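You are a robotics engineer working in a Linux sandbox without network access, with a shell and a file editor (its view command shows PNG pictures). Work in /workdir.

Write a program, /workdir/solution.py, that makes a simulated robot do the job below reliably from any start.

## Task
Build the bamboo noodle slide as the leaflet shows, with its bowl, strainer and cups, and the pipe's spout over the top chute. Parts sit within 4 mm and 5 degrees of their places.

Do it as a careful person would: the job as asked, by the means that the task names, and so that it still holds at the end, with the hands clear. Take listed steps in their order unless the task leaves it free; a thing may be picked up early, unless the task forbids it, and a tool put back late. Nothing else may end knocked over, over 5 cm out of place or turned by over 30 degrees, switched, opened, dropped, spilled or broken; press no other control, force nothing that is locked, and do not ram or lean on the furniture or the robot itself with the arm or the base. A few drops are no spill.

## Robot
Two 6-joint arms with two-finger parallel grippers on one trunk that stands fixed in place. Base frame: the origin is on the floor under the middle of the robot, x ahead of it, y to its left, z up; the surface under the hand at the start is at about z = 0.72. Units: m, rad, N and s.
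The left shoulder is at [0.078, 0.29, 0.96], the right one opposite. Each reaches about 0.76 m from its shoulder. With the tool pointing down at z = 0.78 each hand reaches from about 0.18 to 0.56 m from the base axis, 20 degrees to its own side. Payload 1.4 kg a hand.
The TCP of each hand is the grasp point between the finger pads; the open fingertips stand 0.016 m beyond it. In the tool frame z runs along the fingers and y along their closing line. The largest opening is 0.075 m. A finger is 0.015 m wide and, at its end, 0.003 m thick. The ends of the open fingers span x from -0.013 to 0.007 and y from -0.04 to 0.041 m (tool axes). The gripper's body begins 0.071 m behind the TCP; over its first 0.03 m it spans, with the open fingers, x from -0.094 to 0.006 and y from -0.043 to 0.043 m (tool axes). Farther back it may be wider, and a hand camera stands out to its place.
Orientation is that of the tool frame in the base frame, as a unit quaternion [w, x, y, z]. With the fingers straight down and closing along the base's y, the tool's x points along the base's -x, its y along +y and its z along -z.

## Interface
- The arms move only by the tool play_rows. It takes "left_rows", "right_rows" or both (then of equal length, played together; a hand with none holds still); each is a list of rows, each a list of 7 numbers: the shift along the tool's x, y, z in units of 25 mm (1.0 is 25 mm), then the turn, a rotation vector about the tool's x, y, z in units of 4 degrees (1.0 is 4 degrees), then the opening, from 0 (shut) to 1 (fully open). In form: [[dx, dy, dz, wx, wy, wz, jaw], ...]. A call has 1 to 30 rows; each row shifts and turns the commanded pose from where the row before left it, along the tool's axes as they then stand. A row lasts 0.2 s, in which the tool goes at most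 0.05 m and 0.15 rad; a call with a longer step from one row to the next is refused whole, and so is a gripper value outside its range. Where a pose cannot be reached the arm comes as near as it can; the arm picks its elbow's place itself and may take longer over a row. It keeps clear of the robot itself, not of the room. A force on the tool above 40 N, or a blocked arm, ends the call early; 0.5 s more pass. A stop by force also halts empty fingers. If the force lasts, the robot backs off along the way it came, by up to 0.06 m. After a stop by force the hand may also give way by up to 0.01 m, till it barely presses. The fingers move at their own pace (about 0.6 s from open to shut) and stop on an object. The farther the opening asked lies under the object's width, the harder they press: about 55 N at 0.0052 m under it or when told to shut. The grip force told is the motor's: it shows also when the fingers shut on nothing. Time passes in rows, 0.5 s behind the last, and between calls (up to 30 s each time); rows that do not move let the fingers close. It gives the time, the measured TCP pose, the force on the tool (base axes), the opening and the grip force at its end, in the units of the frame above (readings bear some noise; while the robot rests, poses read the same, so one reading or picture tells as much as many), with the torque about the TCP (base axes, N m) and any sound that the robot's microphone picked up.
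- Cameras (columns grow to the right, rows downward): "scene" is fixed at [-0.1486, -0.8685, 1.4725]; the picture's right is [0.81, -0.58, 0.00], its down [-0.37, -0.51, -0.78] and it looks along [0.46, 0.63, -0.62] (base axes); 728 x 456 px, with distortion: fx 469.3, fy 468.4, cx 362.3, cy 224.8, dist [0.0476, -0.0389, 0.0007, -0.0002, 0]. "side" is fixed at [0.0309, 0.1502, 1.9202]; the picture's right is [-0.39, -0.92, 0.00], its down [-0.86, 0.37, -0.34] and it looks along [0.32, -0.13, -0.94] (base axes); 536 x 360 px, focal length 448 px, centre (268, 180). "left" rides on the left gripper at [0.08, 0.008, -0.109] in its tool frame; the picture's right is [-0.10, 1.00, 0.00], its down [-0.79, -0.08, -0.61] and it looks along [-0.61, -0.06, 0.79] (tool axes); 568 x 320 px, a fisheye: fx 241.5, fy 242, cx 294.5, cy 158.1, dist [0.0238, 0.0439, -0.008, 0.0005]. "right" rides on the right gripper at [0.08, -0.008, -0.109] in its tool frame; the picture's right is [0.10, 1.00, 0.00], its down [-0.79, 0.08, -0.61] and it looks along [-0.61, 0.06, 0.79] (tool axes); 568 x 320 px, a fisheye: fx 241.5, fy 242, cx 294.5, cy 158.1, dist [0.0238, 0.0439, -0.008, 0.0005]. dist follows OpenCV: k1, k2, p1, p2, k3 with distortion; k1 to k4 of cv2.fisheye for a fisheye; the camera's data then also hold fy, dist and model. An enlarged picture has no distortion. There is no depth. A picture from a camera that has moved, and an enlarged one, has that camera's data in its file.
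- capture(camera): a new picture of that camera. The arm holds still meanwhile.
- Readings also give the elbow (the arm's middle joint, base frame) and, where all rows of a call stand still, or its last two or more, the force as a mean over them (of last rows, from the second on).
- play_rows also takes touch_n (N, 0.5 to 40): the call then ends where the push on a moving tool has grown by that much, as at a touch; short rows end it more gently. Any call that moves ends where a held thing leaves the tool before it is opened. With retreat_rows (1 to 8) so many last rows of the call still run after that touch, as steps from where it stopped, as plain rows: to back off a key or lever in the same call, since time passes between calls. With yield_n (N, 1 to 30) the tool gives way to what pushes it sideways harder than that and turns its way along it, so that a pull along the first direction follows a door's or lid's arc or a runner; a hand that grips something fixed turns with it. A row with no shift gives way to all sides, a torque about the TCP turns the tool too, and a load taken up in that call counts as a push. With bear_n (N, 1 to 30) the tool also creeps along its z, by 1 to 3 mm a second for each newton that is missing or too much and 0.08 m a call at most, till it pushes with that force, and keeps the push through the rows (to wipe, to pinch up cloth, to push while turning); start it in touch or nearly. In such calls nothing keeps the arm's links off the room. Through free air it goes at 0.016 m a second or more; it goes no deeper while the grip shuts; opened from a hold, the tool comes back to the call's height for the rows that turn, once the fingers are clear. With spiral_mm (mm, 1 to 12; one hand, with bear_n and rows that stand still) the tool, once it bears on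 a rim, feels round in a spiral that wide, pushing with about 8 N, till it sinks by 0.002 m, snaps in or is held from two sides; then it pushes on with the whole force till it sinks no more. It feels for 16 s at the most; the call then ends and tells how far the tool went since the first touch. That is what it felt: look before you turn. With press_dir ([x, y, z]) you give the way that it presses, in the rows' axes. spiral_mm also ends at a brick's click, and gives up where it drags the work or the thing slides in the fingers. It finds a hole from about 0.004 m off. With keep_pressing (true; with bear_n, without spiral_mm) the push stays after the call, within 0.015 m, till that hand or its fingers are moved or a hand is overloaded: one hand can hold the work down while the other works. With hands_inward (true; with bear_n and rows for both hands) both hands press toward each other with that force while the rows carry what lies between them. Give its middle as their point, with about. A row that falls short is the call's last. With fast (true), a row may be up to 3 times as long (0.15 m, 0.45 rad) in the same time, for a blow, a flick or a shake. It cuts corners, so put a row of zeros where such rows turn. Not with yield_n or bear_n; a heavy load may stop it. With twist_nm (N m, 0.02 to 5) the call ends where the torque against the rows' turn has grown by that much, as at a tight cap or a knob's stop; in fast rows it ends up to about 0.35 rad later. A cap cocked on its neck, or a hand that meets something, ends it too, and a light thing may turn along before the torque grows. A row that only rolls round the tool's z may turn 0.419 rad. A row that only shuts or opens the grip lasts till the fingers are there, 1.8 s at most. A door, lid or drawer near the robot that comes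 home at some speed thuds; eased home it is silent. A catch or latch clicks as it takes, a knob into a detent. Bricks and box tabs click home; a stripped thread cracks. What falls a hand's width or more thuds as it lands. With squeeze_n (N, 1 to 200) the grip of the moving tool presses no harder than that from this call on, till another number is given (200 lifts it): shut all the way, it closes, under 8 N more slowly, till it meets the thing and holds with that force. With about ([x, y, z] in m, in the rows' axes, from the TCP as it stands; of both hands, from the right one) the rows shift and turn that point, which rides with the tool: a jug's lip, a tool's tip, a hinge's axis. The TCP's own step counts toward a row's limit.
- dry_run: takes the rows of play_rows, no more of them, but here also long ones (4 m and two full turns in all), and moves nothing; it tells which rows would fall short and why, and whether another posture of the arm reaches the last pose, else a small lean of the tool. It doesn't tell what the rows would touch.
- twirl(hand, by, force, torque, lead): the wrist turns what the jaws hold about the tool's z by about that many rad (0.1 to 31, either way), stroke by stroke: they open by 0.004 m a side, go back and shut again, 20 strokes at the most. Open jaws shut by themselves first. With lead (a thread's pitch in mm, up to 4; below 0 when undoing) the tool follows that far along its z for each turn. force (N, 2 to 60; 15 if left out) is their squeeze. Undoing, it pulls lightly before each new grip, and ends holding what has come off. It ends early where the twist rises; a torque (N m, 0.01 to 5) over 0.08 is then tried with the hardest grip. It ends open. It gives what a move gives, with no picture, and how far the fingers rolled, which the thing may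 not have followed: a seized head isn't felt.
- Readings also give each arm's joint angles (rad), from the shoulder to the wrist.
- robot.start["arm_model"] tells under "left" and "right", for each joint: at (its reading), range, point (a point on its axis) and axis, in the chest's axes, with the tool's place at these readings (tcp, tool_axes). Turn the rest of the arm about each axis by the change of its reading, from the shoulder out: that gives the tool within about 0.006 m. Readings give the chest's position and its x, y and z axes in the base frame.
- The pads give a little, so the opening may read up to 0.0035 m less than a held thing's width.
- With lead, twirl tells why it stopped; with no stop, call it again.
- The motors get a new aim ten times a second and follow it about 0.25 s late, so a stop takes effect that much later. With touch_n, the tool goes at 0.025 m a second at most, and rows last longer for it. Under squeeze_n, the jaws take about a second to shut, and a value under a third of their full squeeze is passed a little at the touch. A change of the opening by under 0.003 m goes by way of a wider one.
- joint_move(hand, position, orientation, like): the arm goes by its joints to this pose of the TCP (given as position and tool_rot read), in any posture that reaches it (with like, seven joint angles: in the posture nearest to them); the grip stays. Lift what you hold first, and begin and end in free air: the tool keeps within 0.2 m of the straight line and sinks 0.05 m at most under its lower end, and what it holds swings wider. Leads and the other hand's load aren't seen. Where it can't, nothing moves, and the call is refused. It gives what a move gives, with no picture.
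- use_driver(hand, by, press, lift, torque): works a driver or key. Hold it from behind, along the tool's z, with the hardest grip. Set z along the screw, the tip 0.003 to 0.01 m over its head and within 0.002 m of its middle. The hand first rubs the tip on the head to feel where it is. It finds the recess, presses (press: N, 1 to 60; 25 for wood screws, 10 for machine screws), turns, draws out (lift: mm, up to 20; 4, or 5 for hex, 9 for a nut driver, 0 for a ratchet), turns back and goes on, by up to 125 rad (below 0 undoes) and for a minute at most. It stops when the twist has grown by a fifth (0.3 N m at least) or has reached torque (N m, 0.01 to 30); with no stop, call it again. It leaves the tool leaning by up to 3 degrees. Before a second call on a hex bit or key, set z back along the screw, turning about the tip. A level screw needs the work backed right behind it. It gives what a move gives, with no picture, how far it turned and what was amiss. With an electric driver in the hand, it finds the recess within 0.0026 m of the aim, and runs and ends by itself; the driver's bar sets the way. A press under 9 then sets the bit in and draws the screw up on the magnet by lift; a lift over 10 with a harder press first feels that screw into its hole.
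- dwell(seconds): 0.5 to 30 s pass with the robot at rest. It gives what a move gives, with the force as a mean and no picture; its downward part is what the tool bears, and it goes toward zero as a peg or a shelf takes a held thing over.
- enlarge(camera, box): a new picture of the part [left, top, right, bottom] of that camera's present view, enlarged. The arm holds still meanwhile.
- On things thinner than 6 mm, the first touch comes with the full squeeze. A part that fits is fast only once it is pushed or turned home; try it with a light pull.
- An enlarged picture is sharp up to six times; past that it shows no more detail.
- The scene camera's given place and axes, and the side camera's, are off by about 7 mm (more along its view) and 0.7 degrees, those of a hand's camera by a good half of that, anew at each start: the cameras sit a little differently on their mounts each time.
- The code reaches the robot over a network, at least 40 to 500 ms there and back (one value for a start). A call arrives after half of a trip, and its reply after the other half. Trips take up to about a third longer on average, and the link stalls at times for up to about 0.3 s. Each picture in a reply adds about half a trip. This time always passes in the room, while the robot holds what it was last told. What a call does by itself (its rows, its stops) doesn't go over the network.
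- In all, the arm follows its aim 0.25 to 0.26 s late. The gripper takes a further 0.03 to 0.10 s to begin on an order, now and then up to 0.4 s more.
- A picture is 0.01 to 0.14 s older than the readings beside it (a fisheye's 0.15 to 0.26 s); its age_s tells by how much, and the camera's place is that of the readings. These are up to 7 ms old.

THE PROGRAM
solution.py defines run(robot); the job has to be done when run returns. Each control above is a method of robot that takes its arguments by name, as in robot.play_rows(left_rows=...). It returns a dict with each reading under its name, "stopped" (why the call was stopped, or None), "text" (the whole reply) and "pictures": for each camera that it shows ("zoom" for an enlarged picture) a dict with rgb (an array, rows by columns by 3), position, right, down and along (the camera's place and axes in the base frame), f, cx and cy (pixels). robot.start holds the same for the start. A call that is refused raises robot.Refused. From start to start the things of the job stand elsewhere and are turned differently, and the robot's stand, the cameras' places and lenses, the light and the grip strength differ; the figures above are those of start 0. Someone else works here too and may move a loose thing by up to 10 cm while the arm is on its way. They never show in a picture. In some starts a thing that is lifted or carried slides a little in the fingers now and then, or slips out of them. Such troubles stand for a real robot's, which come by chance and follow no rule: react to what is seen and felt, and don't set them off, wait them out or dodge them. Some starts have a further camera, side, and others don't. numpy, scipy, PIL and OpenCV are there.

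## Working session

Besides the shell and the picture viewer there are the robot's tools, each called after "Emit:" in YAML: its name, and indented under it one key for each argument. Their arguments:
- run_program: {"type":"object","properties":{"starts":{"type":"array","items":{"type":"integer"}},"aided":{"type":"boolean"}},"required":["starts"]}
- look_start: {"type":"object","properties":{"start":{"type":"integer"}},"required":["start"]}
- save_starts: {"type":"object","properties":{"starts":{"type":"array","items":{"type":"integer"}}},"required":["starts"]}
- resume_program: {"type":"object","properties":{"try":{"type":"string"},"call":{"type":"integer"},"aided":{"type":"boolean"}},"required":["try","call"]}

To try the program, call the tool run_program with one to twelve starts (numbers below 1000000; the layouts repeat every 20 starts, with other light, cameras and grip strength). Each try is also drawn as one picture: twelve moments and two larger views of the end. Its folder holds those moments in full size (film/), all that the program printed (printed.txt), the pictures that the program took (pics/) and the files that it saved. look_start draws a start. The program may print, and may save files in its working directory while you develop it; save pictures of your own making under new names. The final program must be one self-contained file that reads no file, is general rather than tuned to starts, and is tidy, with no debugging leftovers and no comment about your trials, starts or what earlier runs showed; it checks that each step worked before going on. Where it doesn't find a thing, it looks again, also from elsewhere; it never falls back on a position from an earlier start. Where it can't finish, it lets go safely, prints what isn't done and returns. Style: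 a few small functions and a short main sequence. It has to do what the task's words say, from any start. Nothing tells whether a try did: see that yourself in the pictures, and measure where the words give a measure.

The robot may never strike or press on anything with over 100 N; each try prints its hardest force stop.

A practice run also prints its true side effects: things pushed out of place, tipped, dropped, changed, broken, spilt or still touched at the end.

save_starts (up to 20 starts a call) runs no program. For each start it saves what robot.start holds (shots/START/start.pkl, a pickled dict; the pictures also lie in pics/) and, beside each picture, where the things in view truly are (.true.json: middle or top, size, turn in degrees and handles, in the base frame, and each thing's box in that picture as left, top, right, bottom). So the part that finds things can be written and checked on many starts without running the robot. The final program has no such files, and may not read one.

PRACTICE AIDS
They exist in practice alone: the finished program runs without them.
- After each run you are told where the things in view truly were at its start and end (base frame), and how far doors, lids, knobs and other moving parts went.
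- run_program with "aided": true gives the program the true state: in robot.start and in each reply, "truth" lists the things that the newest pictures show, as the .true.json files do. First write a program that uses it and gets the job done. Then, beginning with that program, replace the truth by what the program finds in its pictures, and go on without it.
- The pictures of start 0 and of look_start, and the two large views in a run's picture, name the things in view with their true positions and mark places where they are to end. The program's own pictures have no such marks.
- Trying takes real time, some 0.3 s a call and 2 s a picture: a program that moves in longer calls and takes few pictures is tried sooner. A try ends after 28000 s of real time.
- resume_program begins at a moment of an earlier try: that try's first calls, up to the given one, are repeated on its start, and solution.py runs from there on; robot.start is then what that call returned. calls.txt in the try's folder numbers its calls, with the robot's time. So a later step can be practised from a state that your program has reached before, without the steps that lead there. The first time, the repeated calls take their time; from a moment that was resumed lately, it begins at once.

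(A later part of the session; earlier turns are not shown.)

View /workdir/v/m.png

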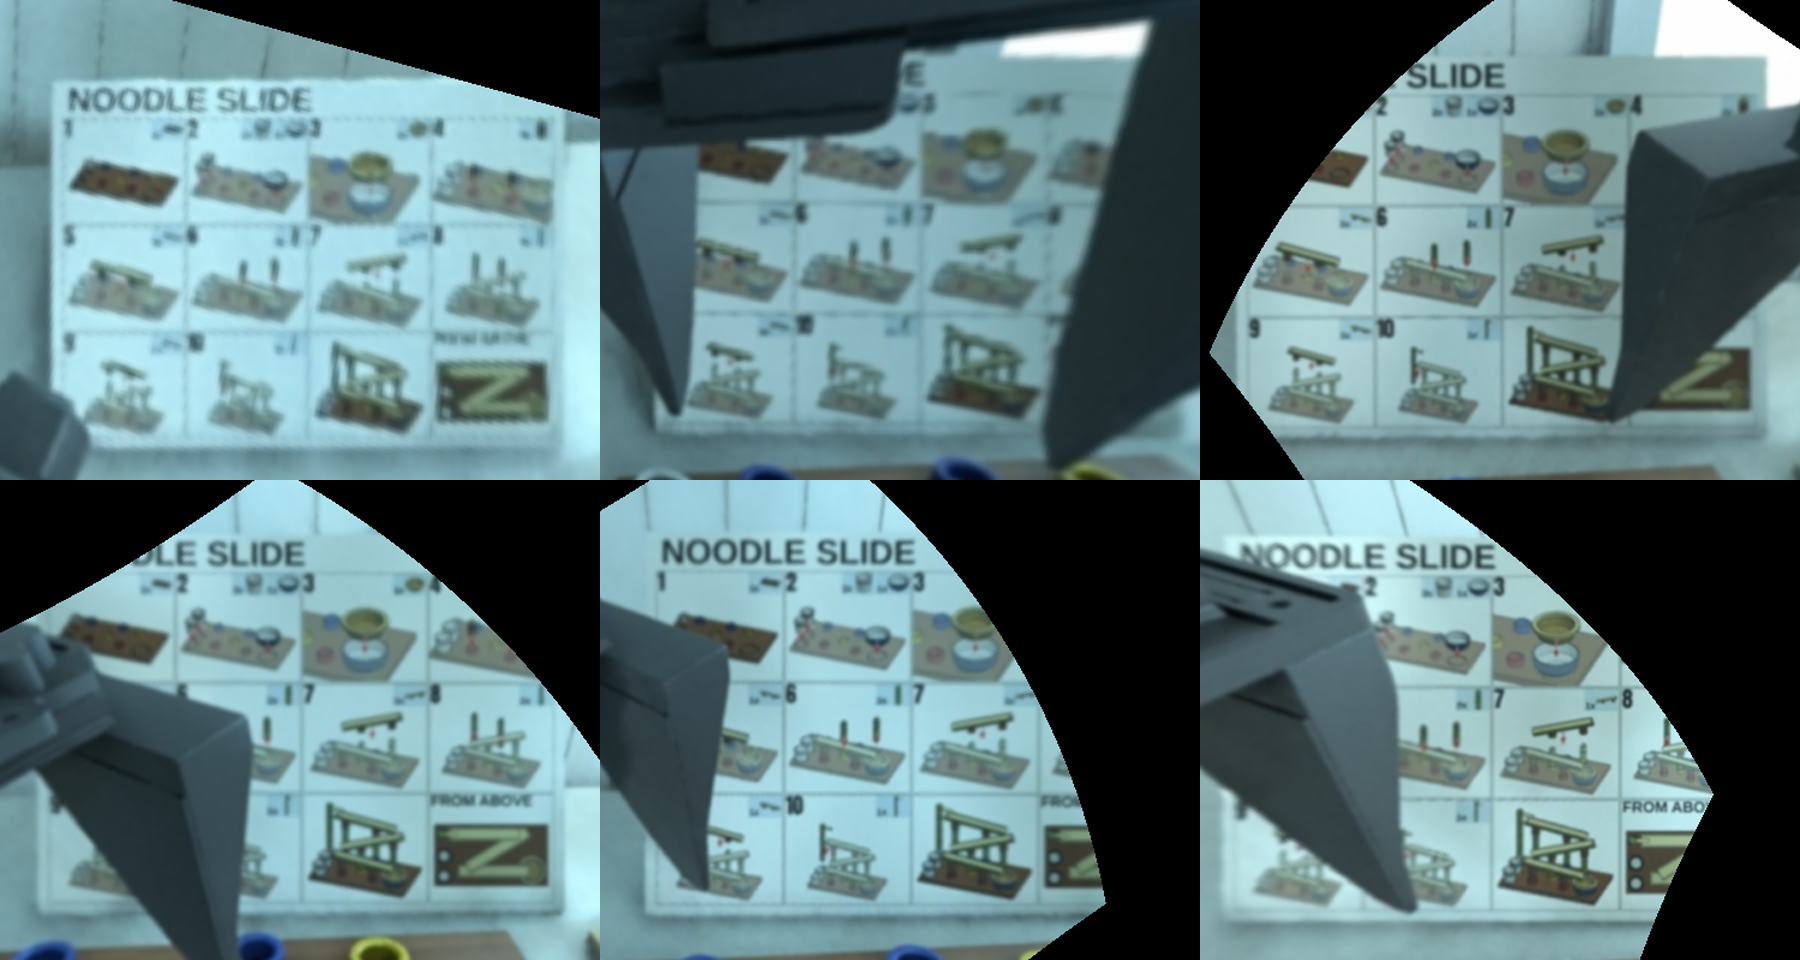

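```bash
cd /workdir; ls -la . src dev runs; wc -l src/*.py
```

```text
.:
total 48
drwxr-xr-x  9 agent agent 4096 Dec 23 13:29 .
drwxr-xr-x 22 root  root  4096 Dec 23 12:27 ..
drwxr-xr-x  2 agent agent 4096 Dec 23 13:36 dev
drwxr-xr-x  2 agent agent 4096 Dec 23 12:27 pics
drwxr-xr-x 11 agent agent 4096 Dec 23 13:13 runs
drwxr-xr-x 22 agent agent 4096 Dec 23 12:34 shots
-rw-r--r--  1 agent agent 4140 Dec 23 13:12 solution.py
drwxr-xr-x  2 agent agent 4096 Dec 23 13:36 src
drwxr-xr-x  3 agent agent 4096 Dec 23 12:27 start0
drwxr-xr-x  2 agent agent 4096 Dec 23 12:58 v

dev:
total 272
drwxr-xr-x 2 agent agent  4096 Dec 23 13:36 .
drwxr-xr-x 9 agent agent  4096 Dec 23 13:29 ..
-rw-r--r-- 1 agent agent  3638 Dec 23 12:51 ba.py
-rw-r--r-- 1 agent agent 42509 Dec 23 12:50 cal0.pkl
-rw-r--r-- 1 agent agent 42543 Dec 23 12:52 cal1.pkl
-rw-r--r-- 1 agent agent   665 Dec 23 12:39 cam.py
-rw-r--r-- 1 agent agent  1166 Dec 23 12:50 dv.py
-rw-r--r-- 1 agent agent  2206 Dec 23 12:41 exp1.py
-rw-r--r-- 1 agent agent  3277 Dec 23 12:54 exp2.py
-rw-r--r-- 1 agent agent  2147 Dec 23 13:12 exp3.py
-rw-r--r-- 1 agent agent  5583 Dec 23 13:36 fake.py
-rw-r--r-- 1 agent agent   509 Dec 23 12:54 fake0.py
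-rw-r--r-- 1 agent agent  7181 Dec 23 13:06 fit1.pkl
-rw-r--r-- 1 agent agent  5064 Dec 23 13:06 fitshapes.py
-rw-r--r-- 1 agent agent   919 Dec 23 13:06 fs2.py
-rw-r--r-- 1 agent agent  1560 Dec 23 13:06 fs3.py
-rw-r--r-- 1 agent agent  1701 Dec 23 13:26 fs4.py
-rw-r--r-- 1 agent agent  1993 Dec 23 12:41 kin.py
-rw-r--r-- 1 agent agent   205 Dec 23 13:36 m_survey.py
-rw-r--r-- 1 agent agent   757 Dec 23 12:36 mont.py
-rw-r--r-- 1 agent agent  3485 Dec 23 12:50 p1_geom.py
-rw-r--r-- 1 agent agent  3114 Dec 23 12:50 p2_mesh.py
-rw-r--r-- 1 agent agent  1335 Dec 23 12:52 p3_shapes.py
-rw-r--r-- 1 agent agent  6969 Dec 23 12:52 p4_view.py
-rw-r--r-- 1 agent agent   934 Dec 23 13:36 rec.py
-rw-r--r-- 1 agent agent   897 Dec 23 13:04 rect.py
-rw-r--r-- 1 agent agent   277 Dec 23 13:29 sv.py
-rw-r--r-- 1 agent agent  2140 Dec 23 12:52 t1.py
-rw-r--r-- 1 agent agent   747 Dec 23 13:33 t10.py
-rw-r--r-- 1 agent agent  1090 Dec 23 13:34 t11.py
-rw-r--r-- 1 agent agent   430 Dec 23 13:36 t12.py
-rw-r--r-- 1 agent agent   943 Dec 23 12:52 t2.py
-rw-r--r-- 1 agent agent  2601 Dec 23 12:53 t3.py
-rw-r--r-- 1 agent agent  1449 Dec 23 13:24 t3b.py
-rw-r--r-- 1 agent agent  1064 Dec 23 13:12 t4.py
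-rw-r--r-- 1 agent agent   772 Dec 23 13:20 t5.py
-rw-r--r-- 1 agent agent   464 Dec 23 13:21 t6.py
-rw-r--r-- 1 agent agent  1110 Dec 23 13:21 t7.py
-rw-r--r-- 1 agent agent   849 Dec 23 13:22 t8.py
-rw-r--r-- 1 agent agent  2107 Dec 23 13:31 t9.py
-rw-r--r-- 1 agent agent   807 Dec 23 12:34 truth.py
-rw-r--r-- 1 agent agent  3038 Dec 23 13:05 vp.pkl
-rw-r--r-- 1 agent agent  6773 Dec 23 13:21 vpstart.pkl

runs:
total 44
drwxr-xr-x 11 agent agent 4096 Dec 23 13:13 .
drwxr-xr-x  9 agent agent 4096 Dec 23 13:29 ..
drwxr-xr-x  4 agent agent 4096 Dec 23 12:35 002_start0
drwxr-xr-x  4 agent agent 4096 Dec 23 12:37 003_start0
drwxr-xr-x  4 agent agent 4096 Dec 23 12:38 004_start0
drwxr-xr-x  4 agent agent 4096 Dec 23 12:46 005_start0
drwxr-xr-x  4 agent agent 4096 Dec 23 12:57 006_start4
drwxr-xr-x  4 agent agent 4096 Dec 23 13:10 007_start0
drwxr-xr-x  4 agent agent 4096 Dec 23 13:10 007_start6
drwxr-xr-x  4 agent agent 4096 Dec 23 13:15 008_start0
drwxr-xr-x  4 agent agent 4096 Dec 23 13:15 008_start6

src:
total 72
drwxr-xr-x 2 agent agent  4096 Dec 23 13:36 .
drwxr-xr-x 9 agent agent  4096 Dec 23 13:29 ..
-rw-r--r-- 1 agent agent  3768 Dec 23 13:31 p1_geom.py
-rw-r--r-- 1 agent agent  3396 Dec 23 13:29 p2_mesh.py
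-rw-r--r-- 1 agent agent  8065 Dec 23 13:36 p3_shapes.py
-rw-r--r-- 1 agent agent 10567 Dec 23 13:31 p4_view.py
-rw-r--r-- 1 agent agent  2291 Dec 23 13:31 p5_belief.py
-rw-r--r-- 1 agent agent  7501 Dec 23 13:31 p6_arm.py
-rw-r--r-- 1 agent agent  2893 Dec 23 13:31 p7_bench.py
-rw-r--r-- 1 agent agent  4135 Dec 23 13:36 p8_route.py
-rw-r--r-- 1 agent agent  6853 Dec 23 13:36 p9_find.py
-rw-r--r-- 1 agent agent  2913 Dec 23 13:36 p9a_survey.py
  110 src/p1_geom.py
   60 src/p2_mesh.py
  157 src/p3_shapes.py
  196 src/p4_view.py
   60 src/p5_belief.py
  150 src/p6_arm.py
   56 src/p7_bench.py
   81 src/p8_route.py
  124 src/p9_find.py
   58 src/p9a_survey.py
 1052 total
```

```bash
cd /workdir/src; cat p1_geom.py p2_mesh.py p3_shapes.py
```

```text
"""Builds the bamboo noodle slide in the order that its leaflet shows.

Every part has a model. Pictures are matched against the models' edges, which gives the places
of the parts, the true place of each camera, and how a part sits in the hand.
"""
import collections
import contextlib
import functools
import itertools

import cv2
import numpy as np
from scipy.linalg import block_diag
from scipy.spatial import Delaunay, cKDTree
from scipy.spatial.transform import Rotation

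# ---------------------------------------------------------------- frames

X, Y, Z = np.eye(3)
inv, norm = np.linalg.inv, np.linalg.norm


def shift(x=0.0, y=0.0, z=0.0):
    T = np.zeros(np.broadcast(x, y, z).shape + (4, 4)) + np.eye(4)
    T[..., 0, 3], T[..., 1, 3], T[..., 2, 3] = x, y, z
    return T


def turn(axis, angle):
    """Frames turned about the x (0), y (1) or z (2) axis."""
    angle = np.asarray(angle, float)
    T = np.zeros(angle.shape + (4, 4))
    i, j = (axis + 1) % 3, (axis + 2) % 3
    T[..., 3, 3] = T[..., axis, axis] = 1
    T[..., i, i] = T[..., j, j] = np.cos(angle)
    T[..., j, i] = np.sin(angle)
    T[..., i, j] = -np.sin(angle)
    return T


def frame(six):
    """Frames, each of a shift and a rotation vector."""
    six = np.array(six, float)
    T = np.zeros(six.shape[:-1] + (4, 4))
    T[..., :3, :3] = Rotation.from_rotvec(six[..., 3:]).as_matrix()
    T[..., :3, 3], T[..., 3, 3] = six[..., :3], 1
    return T


def unframe(T):
    return np.concatenate([T[..., :3, 3], Rotation.from_matrix(T[..., :3, :3]).as_rotvec()], -1)


def apply(T, points):
    return np.asarray(points) @ np.swapaxes(T[..., :3, :3], -1, -2) + (T[:3, 3] if T.ndim == 2 else T[..., None, :3, 3])


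def unit(v):
    return v / np.maximum(norm(v, axis=-1, keepdims=True), 1e-12)


def yaw_of(T):
    return np.arctan2(T[1, 0] - T[0, 1], T[0, 0] + T[1, 1])


def wrap(angle):
    return (angle + np.pi) % (2 * np.pi) - np.pi


# ---------------------------------------------------------------- the arms' kinematics

SIDE = {"left": 1.0, "right": -1.0}
JOINT_LOW = np.array([-2.583, -1.536, 0.035, -1.536, 0.035, -2.059])
JOINT_HIGH = np.array([3.019, 2.059, 3.054, 1.536, 3.107, 2.059])


def links(hand, q):
    """Frames of the six links; the last is the tool's."""
    q, s = np.asarray(q, float), -SIDE[hand]
    a = shift(0.06, -0.3 * s, 0.96) @ turn(2, s * q[..., 0])
    b = a @ shift(0.02) @ turn(1, q[..., 1])
    c = b @ shift(z=0.264) @ turn(1, q[..., 2])
    d = c @ shift(-0.06, 0, 0.245) @ turn(1, q[..., 3])
    e = d @ shift(z=0.074) @ turn(0, s * (q[..., 4] - np.pi / 2))
    return a, b, c, d, e, e @ turn(2, s * q[..., 5]) @ shift(0.044, 0, 0.1663)


def forward(hand, q):
    return links(hand, q)[-1]


def inverse(hand, T):
    """Joint angles for tool frames; NaN where the arm is too short."""
    s, R = -SIDE[hand], T[..., :3, :3]
    wrist = T[..., :3, 3] - 0.044 * R[..., 0] - 0.1663 * R[..., 2] - [0.06, -0.3 * s, 0.96]
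    swing = np.arctan2(wrist[..., 1], wrist[..., 0])
    M = turn(2, -swing)[..., :3, :3] @ R
    pitch = np.arctan2(M[..., 0, 2], M[..., 2, 2]) % (2 * np.pi)
    r = np.hypot(wrist[..., 0], wrist[..., 1]) - 0.02 - 0.074 * np.sin(pitch)
    z = wrist[..., 2] - 0.074 * np.cos(pitch)
    upper, fore = 0.264, np.hypot(0.06, 0.245)
    with np.errstate(invalid="ignore"):
        bend = np.arccos((r * r + z * z - upper ** 2 - fore ** 2) / (2 * upper * fore))
    shoulder = np.arctan2(r, z) - np.arctan2(fore * np.sin(bend), upper + fore * np.cos(bend))
    elbow = bend + np.arctan2(0.06, 0.245)
    return np.stack([s * swing, shoulder, elbow, pitch - shoulder - elbow,
                     np.pi / 2 - s * np.arcsin(np.clip(M[..., 1, 2], -1, 1)),
                     s * np.arctan2(M[..., 1, 0], M[..., 1, 1])], -1)


# ---------------------------------------------------------------- meshes

class Mesh:
    """Quads with a colour each. Flat ones lie under everything else and are drawn first."""

    def __init__(self, grids):
        """grids: (points[rows, columns, 3], a colour for each strip between rows, flat)."""
        quads = [np.stack([g[:-1, :-1], g[:-1, 1:], g[1:, 1:], g[1:, :-1]], 2).reshape(-1, 4, 3) for g, _, _ in grids]
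        self.grids, self.quads = grids, np.concatenate(quads)
        self.colour = np.concatenate([np.repeat(np.array(c, float), g.shape[1] - 1, 0) for g, c, _ in grids])
        self.flat = np.concatenate([np.full(len(q), flat) for q, (_, _, flat) in zip(quads, grids)])
        self.normal = unit(np.cross(self.quads[:, 2] - self.quads[:, 0], self.quads[:, 3] - self.quads[:, 1]))
        self.centre = self.quads.mean(1)
        self._find_edges()

    def _find_edges(self):
        ends = np.stack([self.quads, np.roll(self.quads, -1, 1)], 2).reshape(-1, 2, 3)
        faces = {}
        for k in np.flatnonzero(norm(ends[:, 0] - ends[:, 1], axis=1) > 1e-6):
            faces.setdefault(tuple(np.round(ends[k].sum(0) * 2e5 + 0.123).astype(int)), []).append(k)
        pairs = np.array([(v[0], v[-1]) for v in faces.values()])
        self.edge_index, self.edges, self.sides = pairs[:, 0], ends[pairs[:, 0]], pairs // 4
        a, b = self.sides.T
        self.marked = ((a == b) | ((self.normal[a] * self.normal[b]).sum(1) < 0.8)
                       | (self.colour[a] != self.colour[b]).any(1))

    @functools.cache
    def cloud(self, spacing):
        """Points on the surface, about that far apart."""
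        u, v = np.mgrid[0:1:6j, 0:1:6j].reshape(2, -1)
        points = (np.c_[(1 - u) * (1 - v), u * (1 - v), u * v, (1 - u) * v] @ self.quads).reshape(-1, 3)
        return points[np.unique(np.round(points / spacing), axis=0, return_index=True)[1]]


def lathe(profile, at=np.eye(4), sides=24, flat=False):
    """A turned shape. profile: (radius mm, height mm, colour up to the next point), solid on its left."""
    rows, colours = [], []
    for (r0, z0, colour), (r1, z1, _) in zip(profile, profile[1:]):
        pieces = int(np.hypot(r1 - r0, z1 - z0) / 14) + 1
        rows += list(np.linspace((r0, z0), (r1, z1), pieces, endpoint=False))
        colours += [colour] * pieces
    r, z = np.array(rows + [profile[-1][:2]]).T[:, :, None] / 1000
    angle = np.linspace(0, 2 * np.pi, sides + 1)
    return [(apply(at, np.stack([r * np.cos(angle), r * np.sin(angle), z + 0 * angle], -1)), colours, flat)]


def sheet(corners, colour, step, flat):
    """A quad, its corners counter-clockwise as seen from outside, cut into small ones."""
    a, b, c, d = np.array(corners, float)
    columns, rows = (int(norm(e - a) / step + 1e-6) + 2 for e in (b, d))
    return [(np.linspace(np.linspace(a, b, columns), np.linspace(d, c, columns), rows), [colour] * (rows - 1), flat)]


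def stack(levels, colour, step=0.0207, flat=False):
    """The solid through rectangles, each given as (z, x from, x to, y from, y to) in mm, from below."""
    rings = [np.array([(a, c, z), (b, c, z), (b, d, z), (a, d, z)]) / 1000 for z, a, b, c, d in levels]
    walls = [[low[i - 1], low[i], high[i], high[i - 1]] for low, high in zip(rings, rings[1:]) for i in range(4)]
    return sum((sheet(face, colour, step, flat) for face in walls + [rings[-1], rings[0][::-1]]), [])


# ---------------------------------------------------------------- the kit (its measures are in mm)

TABLE = 0.72
GREY, WHITE, BLACK = (190, 190, 190), (195, 195, 195), (60, 60, 60)
WOOD, PALE, CREAM, BROWN, WICKER = (130, 95, 76), (215, 195, 155), (235, 220, 180), (100, 68, 48), (140, 118, 70)
GREEN, NODE, PITH, GLAZE = (110, 145, 68), (60, 85, 42), (165, 155, 105), (70, 90, 145)
BANDS = {"red": (180, 66, 62), "yellow": (225, 185, 70), "blue": (55, 80, 155), "pipe": WHITE}
LENGTHS = {"red": 44, "yellow": 94, "blue": 144, "pipe": 236}
DECKS = {"base": (400, 216, 19), "holder": (104, 220, 14)}
# Of two sockets, the first is under the closed end of their chute.
SOCKETS = {"red": [(-76.3, -54), (53.7, -54)], "yellow": [(97.8, 65.1), (-13.6, -1.7)],
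           "blue": [(-109.1, 75.7), (20.9, 75.7)], "pipe": [(-175.9, 75.7)]}
RINGS = {"cup": [(-165, -72.1), (-165, -2.1)], "bowl": [(142.4, -51)]}
HOLDER_SOCKETS = [(x, y) for x in (-29, 29) for y in (-87, -29, 29, 87)][:-1]
CHUTE_FEET = (-85, 45)
CHUTE_AXIS = shift(z=0.0465) @ turn(1, np.radians(5))
STRAINER_SEAT = 0.016
# Height, then back and front edge, then inner and outer face, in the tool's frame.
FINGER = np.array([(-58, -94, 5, 4, 25), (-46, -92, 4, 4, 25), (-28, -50, 4, 3, 17.8),
                   (-12, -33, 4.8, 1.5, 9.5), (4, -15.6, 5.9, 0, 4.8), (16, -4.4, 6.2, 0, 2.7)])


def dim(colour, share):
    return tuple(share * c for c in colour)


def spot(xy, z=0.0):
    return shift(xy[0] / 1000, xy[1] / 1000, z / 1000)


def ring(xy, outer, inner, foot, top, colour):
    return lathe([(outer, foot, colour), (outer, top, colour), (inner, top, dim(colour, 0.75)), (inner, foot, None)], spot(xy))


def base_shape():
    grids = stack([(2, -200, 200, -108, 108), (17, -200, 200, -108, 108), (19, -198, 198, -106, 106)], WOOD, flat=True)
    for kind, colour in BANDS.items():
        for xy in SOCKETS[kind]:
            grids += lathe([(18, 19, colour), (18, 35, colour), (13.9, 35, colour), (12.4, 33.5, dim(colour, 0.5)),
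                            (12.4, 19, dim(WOOD, 0.3)), (0, 19, None)], spot(xy))
    for kind, outer in (("cup", 27.1), ("bowl", 38.1)):
        for xy in RINGS[kind]:
            grids += ring(xy, outer, outer - 4.7, 19, 24, PALE)
    return grids


def holder_shape():
    deck = stack([(0, -52, 52, -110, 110), (14, -52, 52, -110, 110)], PALE, flat=True)
    return sum((ring(xy, 18, 13.5, 14, 28, PALE) for xy in HOLDER_SOCKETS), deck)


def cane_shape(kind):
    top = LENGTHS[kind]
    profile = [(0, 0, GREEN), (10.4, 0, GREEN), (12, 3.5, GREEN), (12, 22, BANDS[kind]), (12, 36, GREEN)]
    for z in range(70, top - 10, 55):
        profile += [(12, z - 2, NODE), (12, z + 2, GREEN)]
    if kind != "pipe":
        return lathe(profile + [(12, top, GREEN), (6, top, CREAM), (6, top + 9, CREAM), (4, top + 11.5, CREAM), (0, top + 11.5, None)])
    spout = lathe([(6.6, 9, CREAM), (6.6, 57.7, CREAM), (0, 57.7, None)], shift(z=0.2235) @ turn(1, np.radians(99)), 16)
    return lathe(profile + [(12, top, GREEN), (0, top, None)]) + spout


def cup_shape():
    return lathe([(0, 0, WHITE), (21.2, 0, WHITE), (24.7, 36, BANDS["blue"]), (25.2, 42, WHITE), (26, 50, dim(WHITE, 1.15)),
                  (22.9, 50, dim(WHITE, 0.75)), (18.1, 5, dim(WHITE, 0.5)), (0, 5, None)], sides=32)


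def bowl_shape():
    return lathe([(0, 0, GLAZE), (32.5, 0, GLAZE), (32.5, 7, GLAZE), (41, 9, GLAZE), (49, 42, GLAZE),
                  (46, 42, (190, 195, 210)), (28.5, 4.5, (150, 150, 160)), (0, 4.5, None)], sides=32)


def strainer_shape():
    return lathe([(0, 0, WICKER), (28.6, 0, WICKER), (36.4, 12, WICKER), (43.2, 26, PALE), (50, 26, PALE), (50, 34, CREAM),
                  (39.6, 34, dim(PALE, 0.8)), (39.6, 26.5, WICKER), (32.4, 14, WICKER), (26.6, 3, WICKER), (0, 3, None)], sides=32)


def chute_shape():
    """A sloping half pipe on two feet, closed at its upper end."""
    angle = np.linspace(0, np.pi, 13)

    def arc(radius, x, depth=1):
        return apply(CHUTE_AXIS, np.c_[x + 0 * angle, -radius * np.cos(angle), -depth * radius * np.sin(angle)] / 1000)

    xs = np.r_[np.linspace(-125, -10.8, 9), np.linspace(-9.2, 125, 10)]
    outer, inner = np.array([arc(23, x) for x in xs]), np.array([arc(19, max(x, -120.4)) for x in xs])
    skin = [*outer, *inner[::-1], arc(19, -120.4, 0), arc(23, -125, 0), outer[0]]
    grids = [(np.array(skin), [GREEN] * 8 + [NODE] + [GREEN] * 9 + [PALE] + [PITH] * 18 + [dim(PITH, 0.8), PALE, PALE], False),
             (np.array([outer[:, 0], inner[:, 0]]), [PALE], False), (np.array([inner[:, -1], outer[:, -1]]), [PALE], False)]
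    for x in CHUTE_FEET:
        grids += lathe([(7, 8, dim(BROWN, 0.4)), (7, 0, BROWN), (15.6, 0, BROWN), (15.6, 26.5 - 0.0875 * x, None)], spot((x, 0)))
    return grids


def leaflet_shape():
    """The sheet as it leans on its stand, with a patch for its title and for each figure."""
    patches = [(-197, 4, 270, 289, dim(GREY, 0.6))]
    for row, column in np.ndindex(3, 4):
        dark = (row, column) in ((0, 2), (0, 3), (2, 0))
        patches.append((100 * column - 193, 100 * column - 107, 88 * row + 16, 88 * row + 58, BROWN if dark else (150, 135, 115)))
    grids = stack([(-2, -210, 210, 0, 297), (0, -210, 210, 0, 297)], WHITE, 0.025, flat=True)
    for *edges, colour in patches:
        grids += stack([(0, *edges), (0.5, *edges)], colour, 0.05)
    return [(apply(shift(z=0.004) @ turn(0, np.radians(60)), points), *rest) for points, *rest in grids]


SHAPES = {"leaflet": leaflet_shape, "base": base_shape, "holder": holder_shape, "cup": cup_shape, "bowl": bowl_shape, "strainer": strainer_shape,
          "chute": chute_shape, **{kind: functools.partial(cane_shape, kind) for kind in LENGTHS}}
MESHES = {kind: Mesh(shape()) for kind, shape in SHAPES.items()}
ROUND = ("cup", "bowl", "strainer", "red", "yellow", "blue")

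# ---------------------------------------------------------------- the robot's shape

# Link, the two ends in that link's frame (mm), radius (mm), colour.
LIMBS = [(1, (0, 0, 20), (0, 0, 264), 42, WHITE), (2, (-60, 0, 10), (-60, 0, 245), 38, WHITE),
         (3, (0, 0, 0), (0, 0, 74), 36, BLACK), (3, (0, 0, 74), (-56, 0, 74), 38, BLACK),
         (5, (-44, 0, -170), (-44, 0, -100), 32, BLACK), (5, (-20, 0, -118), (75, 0, -118), 10, BLACK),
         (5, (86, -8, -118), (86, 8, -118), 19, BLACK)]
SLAB = (-0.085, -0.435, 0.80), (0.165, 0.435, 0.862)


def limb_mesh(a, b, radius, colour):
    along = np.subtract(b, a)
    axes = Rotation.align_vectors(along, Z)[0].as_rotvec()
    end, reach = norm(along), 0.7 * radius
    return Mesh(lathe([(0, -reach, colour), (radius, -reach, colour), (radius, end + reach, colour), (0, end + reach, None)],
                      frame([*np.divide(a, 1000), *axes]), 10))


@functools.cache
def hand_mesh(gap_mm):
    """The two fingers at that opening."""
    grids = []
    for side in (1, -1):
        levels = [(z, back, front, *sorted(side * (gap_mm / 2 + np.array(faces)))) for z, back, front, *faces in FINGER]
        grids += stack(levels, BLACK, 1)
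    return Mesh(grids)


@functools.cache
def hand_balls(gap_mm):
    """Balls that fill the fingers and their rack, as rows of x, y, z and radius in the tool's frame."""
    balls = [(x, y, -69, 14) for x in np.linspace(-83, -5, 5) for y in np.linspace(-50, 50, 6)]
    for z in (14, 9, 3, -4, -12, -21, -30, -39, -48):
        back, front, inner, outer = (np.interp(z, FINGER[:, 0], column) for column in FINGER.T[1:])
        radius = max(2.5, (outer - inner) / 2)
        for x in np.linspace(back + radius, front - radius, int((front - back) / (radius + 3.5)) + 1):
            balls += [(x, side * (gap_mm / 2 + inner + radius), z, radius) for side in (1, -1)]
    return np.array(balls) / 1000


LIMB_MESHES = [(limb[0], limb_mesh(*limb[1:])) for limb in LIMBS]
LIMB_MESHES.append((5, Mesh(stack([(-82, -94, 6, -50, 50), (-56, -94, 8, -55, 55)], BLACK, 0.03))))
LIMB_BALLS = [(link, np.linspace((*a, radius), (*b, radius), int(norm(np.subtract(b, a)) / radius) + 2) / 1000)
              for link, a, b, radius, _ in LIMBS]
```

```bash
cd /workdir/src; cat p4_view.py p5_belief.py
```

```text
# ---------------------------------------------------------------- pictures

TONES = np.array([[1, -1, 0], [0.5, 0.5, -1], [0.2, 0.2, 0.2]], np.float32)
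Solid = collections.namedtuple("Solid", "mesh pose")


def tones(rgb):
    """Two hues and a brightness whose differences depend on neither exposure nor colour cast."""
    return np.log(np.asarray(rgb, np.float32) + 12) @ TONES.T


def camera_frame(picture):
    T = shift(*picture["position"])
    T[:3, :3] = Rotation.from_matrix(np.array([picture[k] for k in ("right", "down", "along")]).T).as_matrix()
    return T


def blurred(image, sigma):
    return cv2.GaussianBlur(np.asarray(image, np.float32), (0, 0), sigma)


def sample(image, pixels):
    flat = np.asarray(pixels, np.float32).reshape(len(pixels), -1, 2)
    found = cv2.remap(image, flat, None, cv2.INTER_LINEAR, borderMode=cv2.BORDER_REPLICATE)
    return found.reshape(pixels.shape[:-1] + found.shape[2:])


class View:
    """A picture, the frame of its camera, and the limbs of the robot that may hide things in it."""

    def __init__(self, picture, pose, blockers=()):
        self.picture, self.pose, self.blockers = picture, pose, list(blockers)
        self.size = np.array(picture["rgb"].shape[1::-1])
        self.focal = np.array([picture["f"], picture.get("fy", picture["f"])])
        self.middle = np.array([picture["cx"], picture["cy"]])
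        self.fisheye = picture.get("model") == "fisheye"
        self.rgb = blurred(picture["rgb"], 0.7)

    def pixels(self, P):
        """Pixels of points given in the camera's frame."""
        k = np.asarray(self.picture.get("dist", np.zeros(5)))
        if self.fisheye:
            r = np.maximum(np.hypot(P[..., :1], P[..., 1:2]), 1e-9)
            angle = np.minimum(np.arctan2(r, P[..., 2:]), 1.7)
            p = P[..., :2] / r * angle * np.polyval([*k[3::-1], 1], angle ** 2)
        else:
            p = P[..., :2] / np.maximum(P[..., 2:], 1e-3)
            if np.any(k):
                r2 = np.minimum(p[..., :1] ** 2 + p[..., 1:] ** 2, 1.2)
                p = p * (np.polyval([k[4], k[1], k[0], 1], r2) + 2 * (p @ k[[3, 2]])[..., None]) + r2 * k[[3, 2]]
        return p * self.focal + self.middle

    def project(self, points):
        return self.pixels(apply(inv(self.pose), points))

    def shows(self, pixels, border=3):
        inside = ((pixels >= border) & (pixels < self.size - 1 - border)).all(-1)
        return inside & (norm((pixels - self.middle) / self.focal, axis=-1) < 1.1) if self.fisheye else inside


class Sketch:
    """What a view should show of some solids, face by face."""

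    def __init__(self, view, solids):
        self.view, self.solids = view, [Solid(s.mesh, s.pose) for s in [*solids, *view.blockers]]
        self.frames = [inv(view.pose) @ s.pose for s in self.solids]
        meshes = [s.mesh for s in self.solids]
        quads = np.concatenate([apply(T, m.quads) for T, m in zip(self.frames, meshes)])
        self.normal = np.concatenate([m.normal @ T[:3, :3].T for T, m in zip(self.frames, meshes)])
        light = 0.8 + 0.2 * self.normal @ view.pose[2, :3]
        self.colour = np.vstack([np.concatenate([m.colour for m in meshes]) * light[:, None], GREY])
        self.owner = np.r_[np.repeat(np.arange(len(meshes)), [len(m.quads) for m in meshes]), -1]
        centre, corners = quads.mean(1), view.pixels(quads)
        self.offset = (centre * self.normal).sum(1)
        self.front = self.offset < 0
        shown = np.flatnonzero(self.front & (quads[..., 2] > 0.015).all(1)
                               & (corners.max(1) > 0).all(1) & (corners.min(1) < view.size).all(1))
        depth = norm(centre, axis=1) + 10 * np.concatenate([m.flat for m in meshes])
        corners = np.round(np.clip(corners, -3e4, 3e4) * 8).astype(np.int32)
        self.faces = np.full(view.size[::-1], -1, np.int32)
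        for face in shown[np.argsort(-depth[shown])]:
            cv2.fillConvexPoly(self.faces, corners[face], int(face), 8, 3)

    def face_at(self, pixels):
        u, v = np.moveaxis(np.clip(np.round(pixels), 0, self.view.size - 1).astype(int), -1, 0)
        return self.faces[v, u]

    def clear_to(self, seen, face, slack=0.004):
        """Whether these faces leave those points (in the camera's frame) in sight."""
        meets = self.offset[face] / np.minimum((self.normal[face] * seen).sum(-1), -1e-9)
        return (face < 0) | ((1 - meets) * norm(seen, axis=-1) < slack)

    def sees(self, points, slack):
        seen = apply(inv(self.view.pose), points)
        pixels = self.view.pixels(seen)
        return self.view.shows(pixels) & self.clear_to(seen, self.face_at(pixels), slack)

    def edges(self, index, most=300):
        """Points on a solid's visible edges, the edges' normals in the picture, and the step in tone across."""
        view, mesh, T = self.view, self.solids[index].mesh, self.frames[index]
        a, b = self.front[self.owner[:-1] == index][mesh.sides].T
        ends = mesh.edges[(a != b) | (a & mesh.marked)]
        ends = ends[(apply(T, ends)[..., 2] > 0.015).all(1)]
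        along = np.diff(view.pixels(apply(T, ends)), axis=1)[:, 0]
        lengths = np.minimum(norm(along, axis=1), 300)
        marks = np.arange(1.5, lengths.sum() - 1, 3)
        k = np.searchsorted(np.cumsum(lengths), marks)
        points = ends[k, 1] + ((np.cumsum(lengths)[k] - marks) / lengths[k])[:, None] * (ends[k, 0] - ends[k, 1])
        seen, normals = apply(T, points), unit(along[k]) @ [[0, 1], [-1, 0]]
        pixels = view.pixels(seen)
        before, on, after = faces = np.array([self.face_at(pixels + d * normals) for d in (-1.6, 0, 1.6)])
        step = tones(self.colour[after]) - tones(self.colour[before])
        good = np.flatnonzero(view.shows(pixels) & ((self.owner[before] == index) | (self.owner[after] == index))
                              & self.clear_to(seen, faces).all(0) & (norm(step, axis=1) > 0.06))
        good = good[np.linspace(0, len(good) - 1, min(most, len(good))).astype(int)]
        return points[good], normals[good], step[good]


def likeness(found, expected):
    """How well steps in tone match the expected ones: 0 to 1."""
    size = norm(expected, axis=-1)
    along = np.maximum((found * expected).sum(-1) / size, 0)
    return along ** 3 / (((found * found).sum(-1) + 1e-6) * (along + 0.3 * size + 0.02))


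def match_edges(view, pixels, normals, steps, reach):
    """The offset of the best matching edge near each point, and how well it matches."""
    stride = max(0.5, reach / 12)
    offsets = np.arange(-np.ceil(reach / stride) - 1, np.ceil(reach / stride) + 2) * stride
    line = pixels[:, None] + offsets[:, None] * normals[:, None]
    ahead, behind = (sample(view.rgb, line + s * max(1.3, stride) * normals[:, None]) for s in (1, -1))
    like = likeness(tones(ahead) - tones(behind), steps[:, None])
    sharp = np.where(like > 0.02, norm(ahead - behind, axis=-1), 0)
    before, here, after = sharp[:, :-2], sharp[:, 1:-1], sharp[:, 2:]
    merit = like[:, 1:-1] * ((here >= before) & (here > after))
    best = np.arange(len(merit)), (merit * np.exp(-(offsets[1:-1] / reach) ** 2)).argmax(1)
    fine = 0.5 * (before - after)[best] / np.minimum((before + after - 2 * here)[best], -1e-9)
    return offsets[1:-1][best[1]] + np.clip(fine, -0.5, 0.5) * stride, merit[best]


class Outline:
    """A solid's edges in one view, to be laid on the picture's by a small change of the solid's frame T."""

    def __init__(self, view, T, spread, points, normals, steps):
        self.view, self.T, self.spread = view, T, spread
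        self.points, self.normals, self.steps = points, normals, steps
        self.per_mm = view.focal[0] / norm(T[:3, 3]) / 1000

    def pixels(self, change, every=1):
        return self.view.pixels(apply(self.T @ frame(change), self.points[::every]))

    def slopes(self, change):
        pixels = self.pixels(change + np.eye(7, 6, -1) * 1e-5)
        return pixels[0], (pixels[1:] - pixels[0]) / 1e-5

    def slide(self):
        """Tries all likely shifts across the picture. Gives the best change, and how far edges may still be off."""
        slopes = self.slopes(np.zeros(6))[1]
        moves = slopes.mean(1)
        scatter = moves.T @ self.spread @ moves + 0.5 * np.eye(2)
        gain = self.spread @ moves @ inv(scatter)
        stride = max(1.3, 0.3 * np.sqrt(np.linalg.eigvalsh(scatter)[1]))
        grid = np.mgrid[-12:13, -12:13].reshape(2, -1).T * stride
        odds = (grid @ inv(scatter) * grid).sum(1)
        changes, every = grid[odds < 13] @ gain.T, len(self.points) // 120 + 1
        image, pixels = tones(blurred(self.view.rgb, 0.5 * stride)), self.pixels(changes, every)
        across = stride * self.normals[::every]
        like = likeness(sample(image, pixels + across) - sample(image, pixels - across), self.steps[::every])
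        slopes = (slopes * self.normals).sum(-1)
        left = (slopes * ((self.spread - gain @ moves.T @ self.spread) @ slopes)).sum(0).mean()
        return changes[(like.mean(1) * (1 - odds[odds < 13] / 90)).argmax()], min(2 * np.sqrt(left) + stride, 24)

    def fit(self):
        """Gives the share of edges found, the frame's change, and the picture's evidence as normal equations."""
        change, reach = self.slide()
        last = max(1.6, 0.8 * self.per_mm)
        for reach in np.geomspace(max(reach, 1.5 * last), last, 5 + int(reach > 3 * last) * 2):
            pixels, slopes = self.slopes(change)
            slopes = (slopes * self.normals).sum(-1)
            offsets, merit = match_edges(self.view, pixels, self.normals, self.steps, reach)
            offsets, trust = offsets + change @ slopes, np.minimum(merit / 0.4, 1) ** 2
            trust = trust * min(1, 40 / (trust.sum() + 1e-9)) / (0.5 + 0.2 * self.per_mm) ** 2
            for _ in range(4):
                weighted = slopes * trust / (1 + (3 * (offsets - change @ slopes) / reach) ** 2)
                H, h = weighted @ slopes.T, weighted @ offsets
                change = np.linalg.solve(np.eye(6) + self.spread @ H, self.spread @ h)
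        found = np.mean(np.minimum(merit / 0.25, 1) * (np.abs(offsets - change @ slopes) < 0.6 * last))
        soften = inv(np.eye(6) + H @ self.model_error())
        return found, change, soften @ H, soften @ h

    def model_error(self):
        """What no number of edge points can beat, since the model is a little off."""
        share, ray = 0.0003 / norm(self.points.std(0)), inv(self.T)[:3, 3]
        return block_diag(0.00015 ** 2 * np.eye(3) + np.outer(ray, ray) * share ** 2, (0.6 * share) ** 2 * np.eye(3))


# ---------------------------------------------------------------- what is known, and how well

def spread_of(across, up, tilt, yaw):
    """Standard deviations of a frame, from mm and degrees."""
    return np.r_[np.array([across, across, up]) / 1000, np.radians([tilt, tilt, yaw])]


class Belief:
    """One Kalman filter over all that is unsure: the arms' errors, the cameras and the things."""

    def __init__(self):
        self.x, self.P = np.zeros(0), np.zeros((0, 0))

    def add(self, spread):
        self.x, self.P = np.r_[self.x, np.zeros(6)], block_diag(self.P, np.diag(np.square(spread)))
        return slice(len(self.x) - 6, len(self.x))

    def loosen(self, slot, spread, keep=1.0):
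        self.x[slot] *= keep
        self.P[slot] *= keep
        self.P[:, slot] *= keep
        self.P[slot, slot] += np.diag(np.square(spread))

    def between(self, a, b, point=np.zeros(3)):
        """The frame of b, moved to one of its points, as seen from a; and its slopes by the state."""
        states = self.x + np.eye(len(self.x) + 1, len(self.x), -1) * 1e-5
        T = inv(a.at(states)) @ b.at(states) @ shift(*point)
        return T[0], unframe(inv(T[0]) @ T[1:]).T / 1e-5

    def absorb(self, J, H, h):
        gain = self.P @ J.T @ inv(np.eye(6) + H @ J @ self.P @ J.T)
        self.x = self.x + gain @ h
        self.P = self.P - gain @ H @ J @ self.P
        self.P = (self.P + self.P.T) / 2


class Thing:
    """A camera or a part, whose frame is estimated: at rest in the room, or riding on an arm's tool."""

    def __init__(self, belief, kind, pose, spread, arm=None):
        self.belief, self.kind, self.mesh = belief, kind, MESHES.get(kind)
        self.slot, self.lost, self.goal = belief.add(np.zeros(6)), False, None
        self.put(pose, spread, arm)

    def put(self, pose, spread, arm=None):
        self.arm, self.anchor = arm, shift(*pose[:3, 3])
        self.offset = inv(arm.pose if arm else self.anchor) @ pose
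        self.belief.loosen(self.slot, spread, keep=0)

    def loosen(self, spread):
        self.belief.loosen(self.slot, spread)

    def at(self, x):
        return (self.arm.at(x) if self.arm else self.anchor) @ frame(x[..., self.slot]) @ self.offset

    @property
    def pose(self):
        return self.at(self.belief.x)
```

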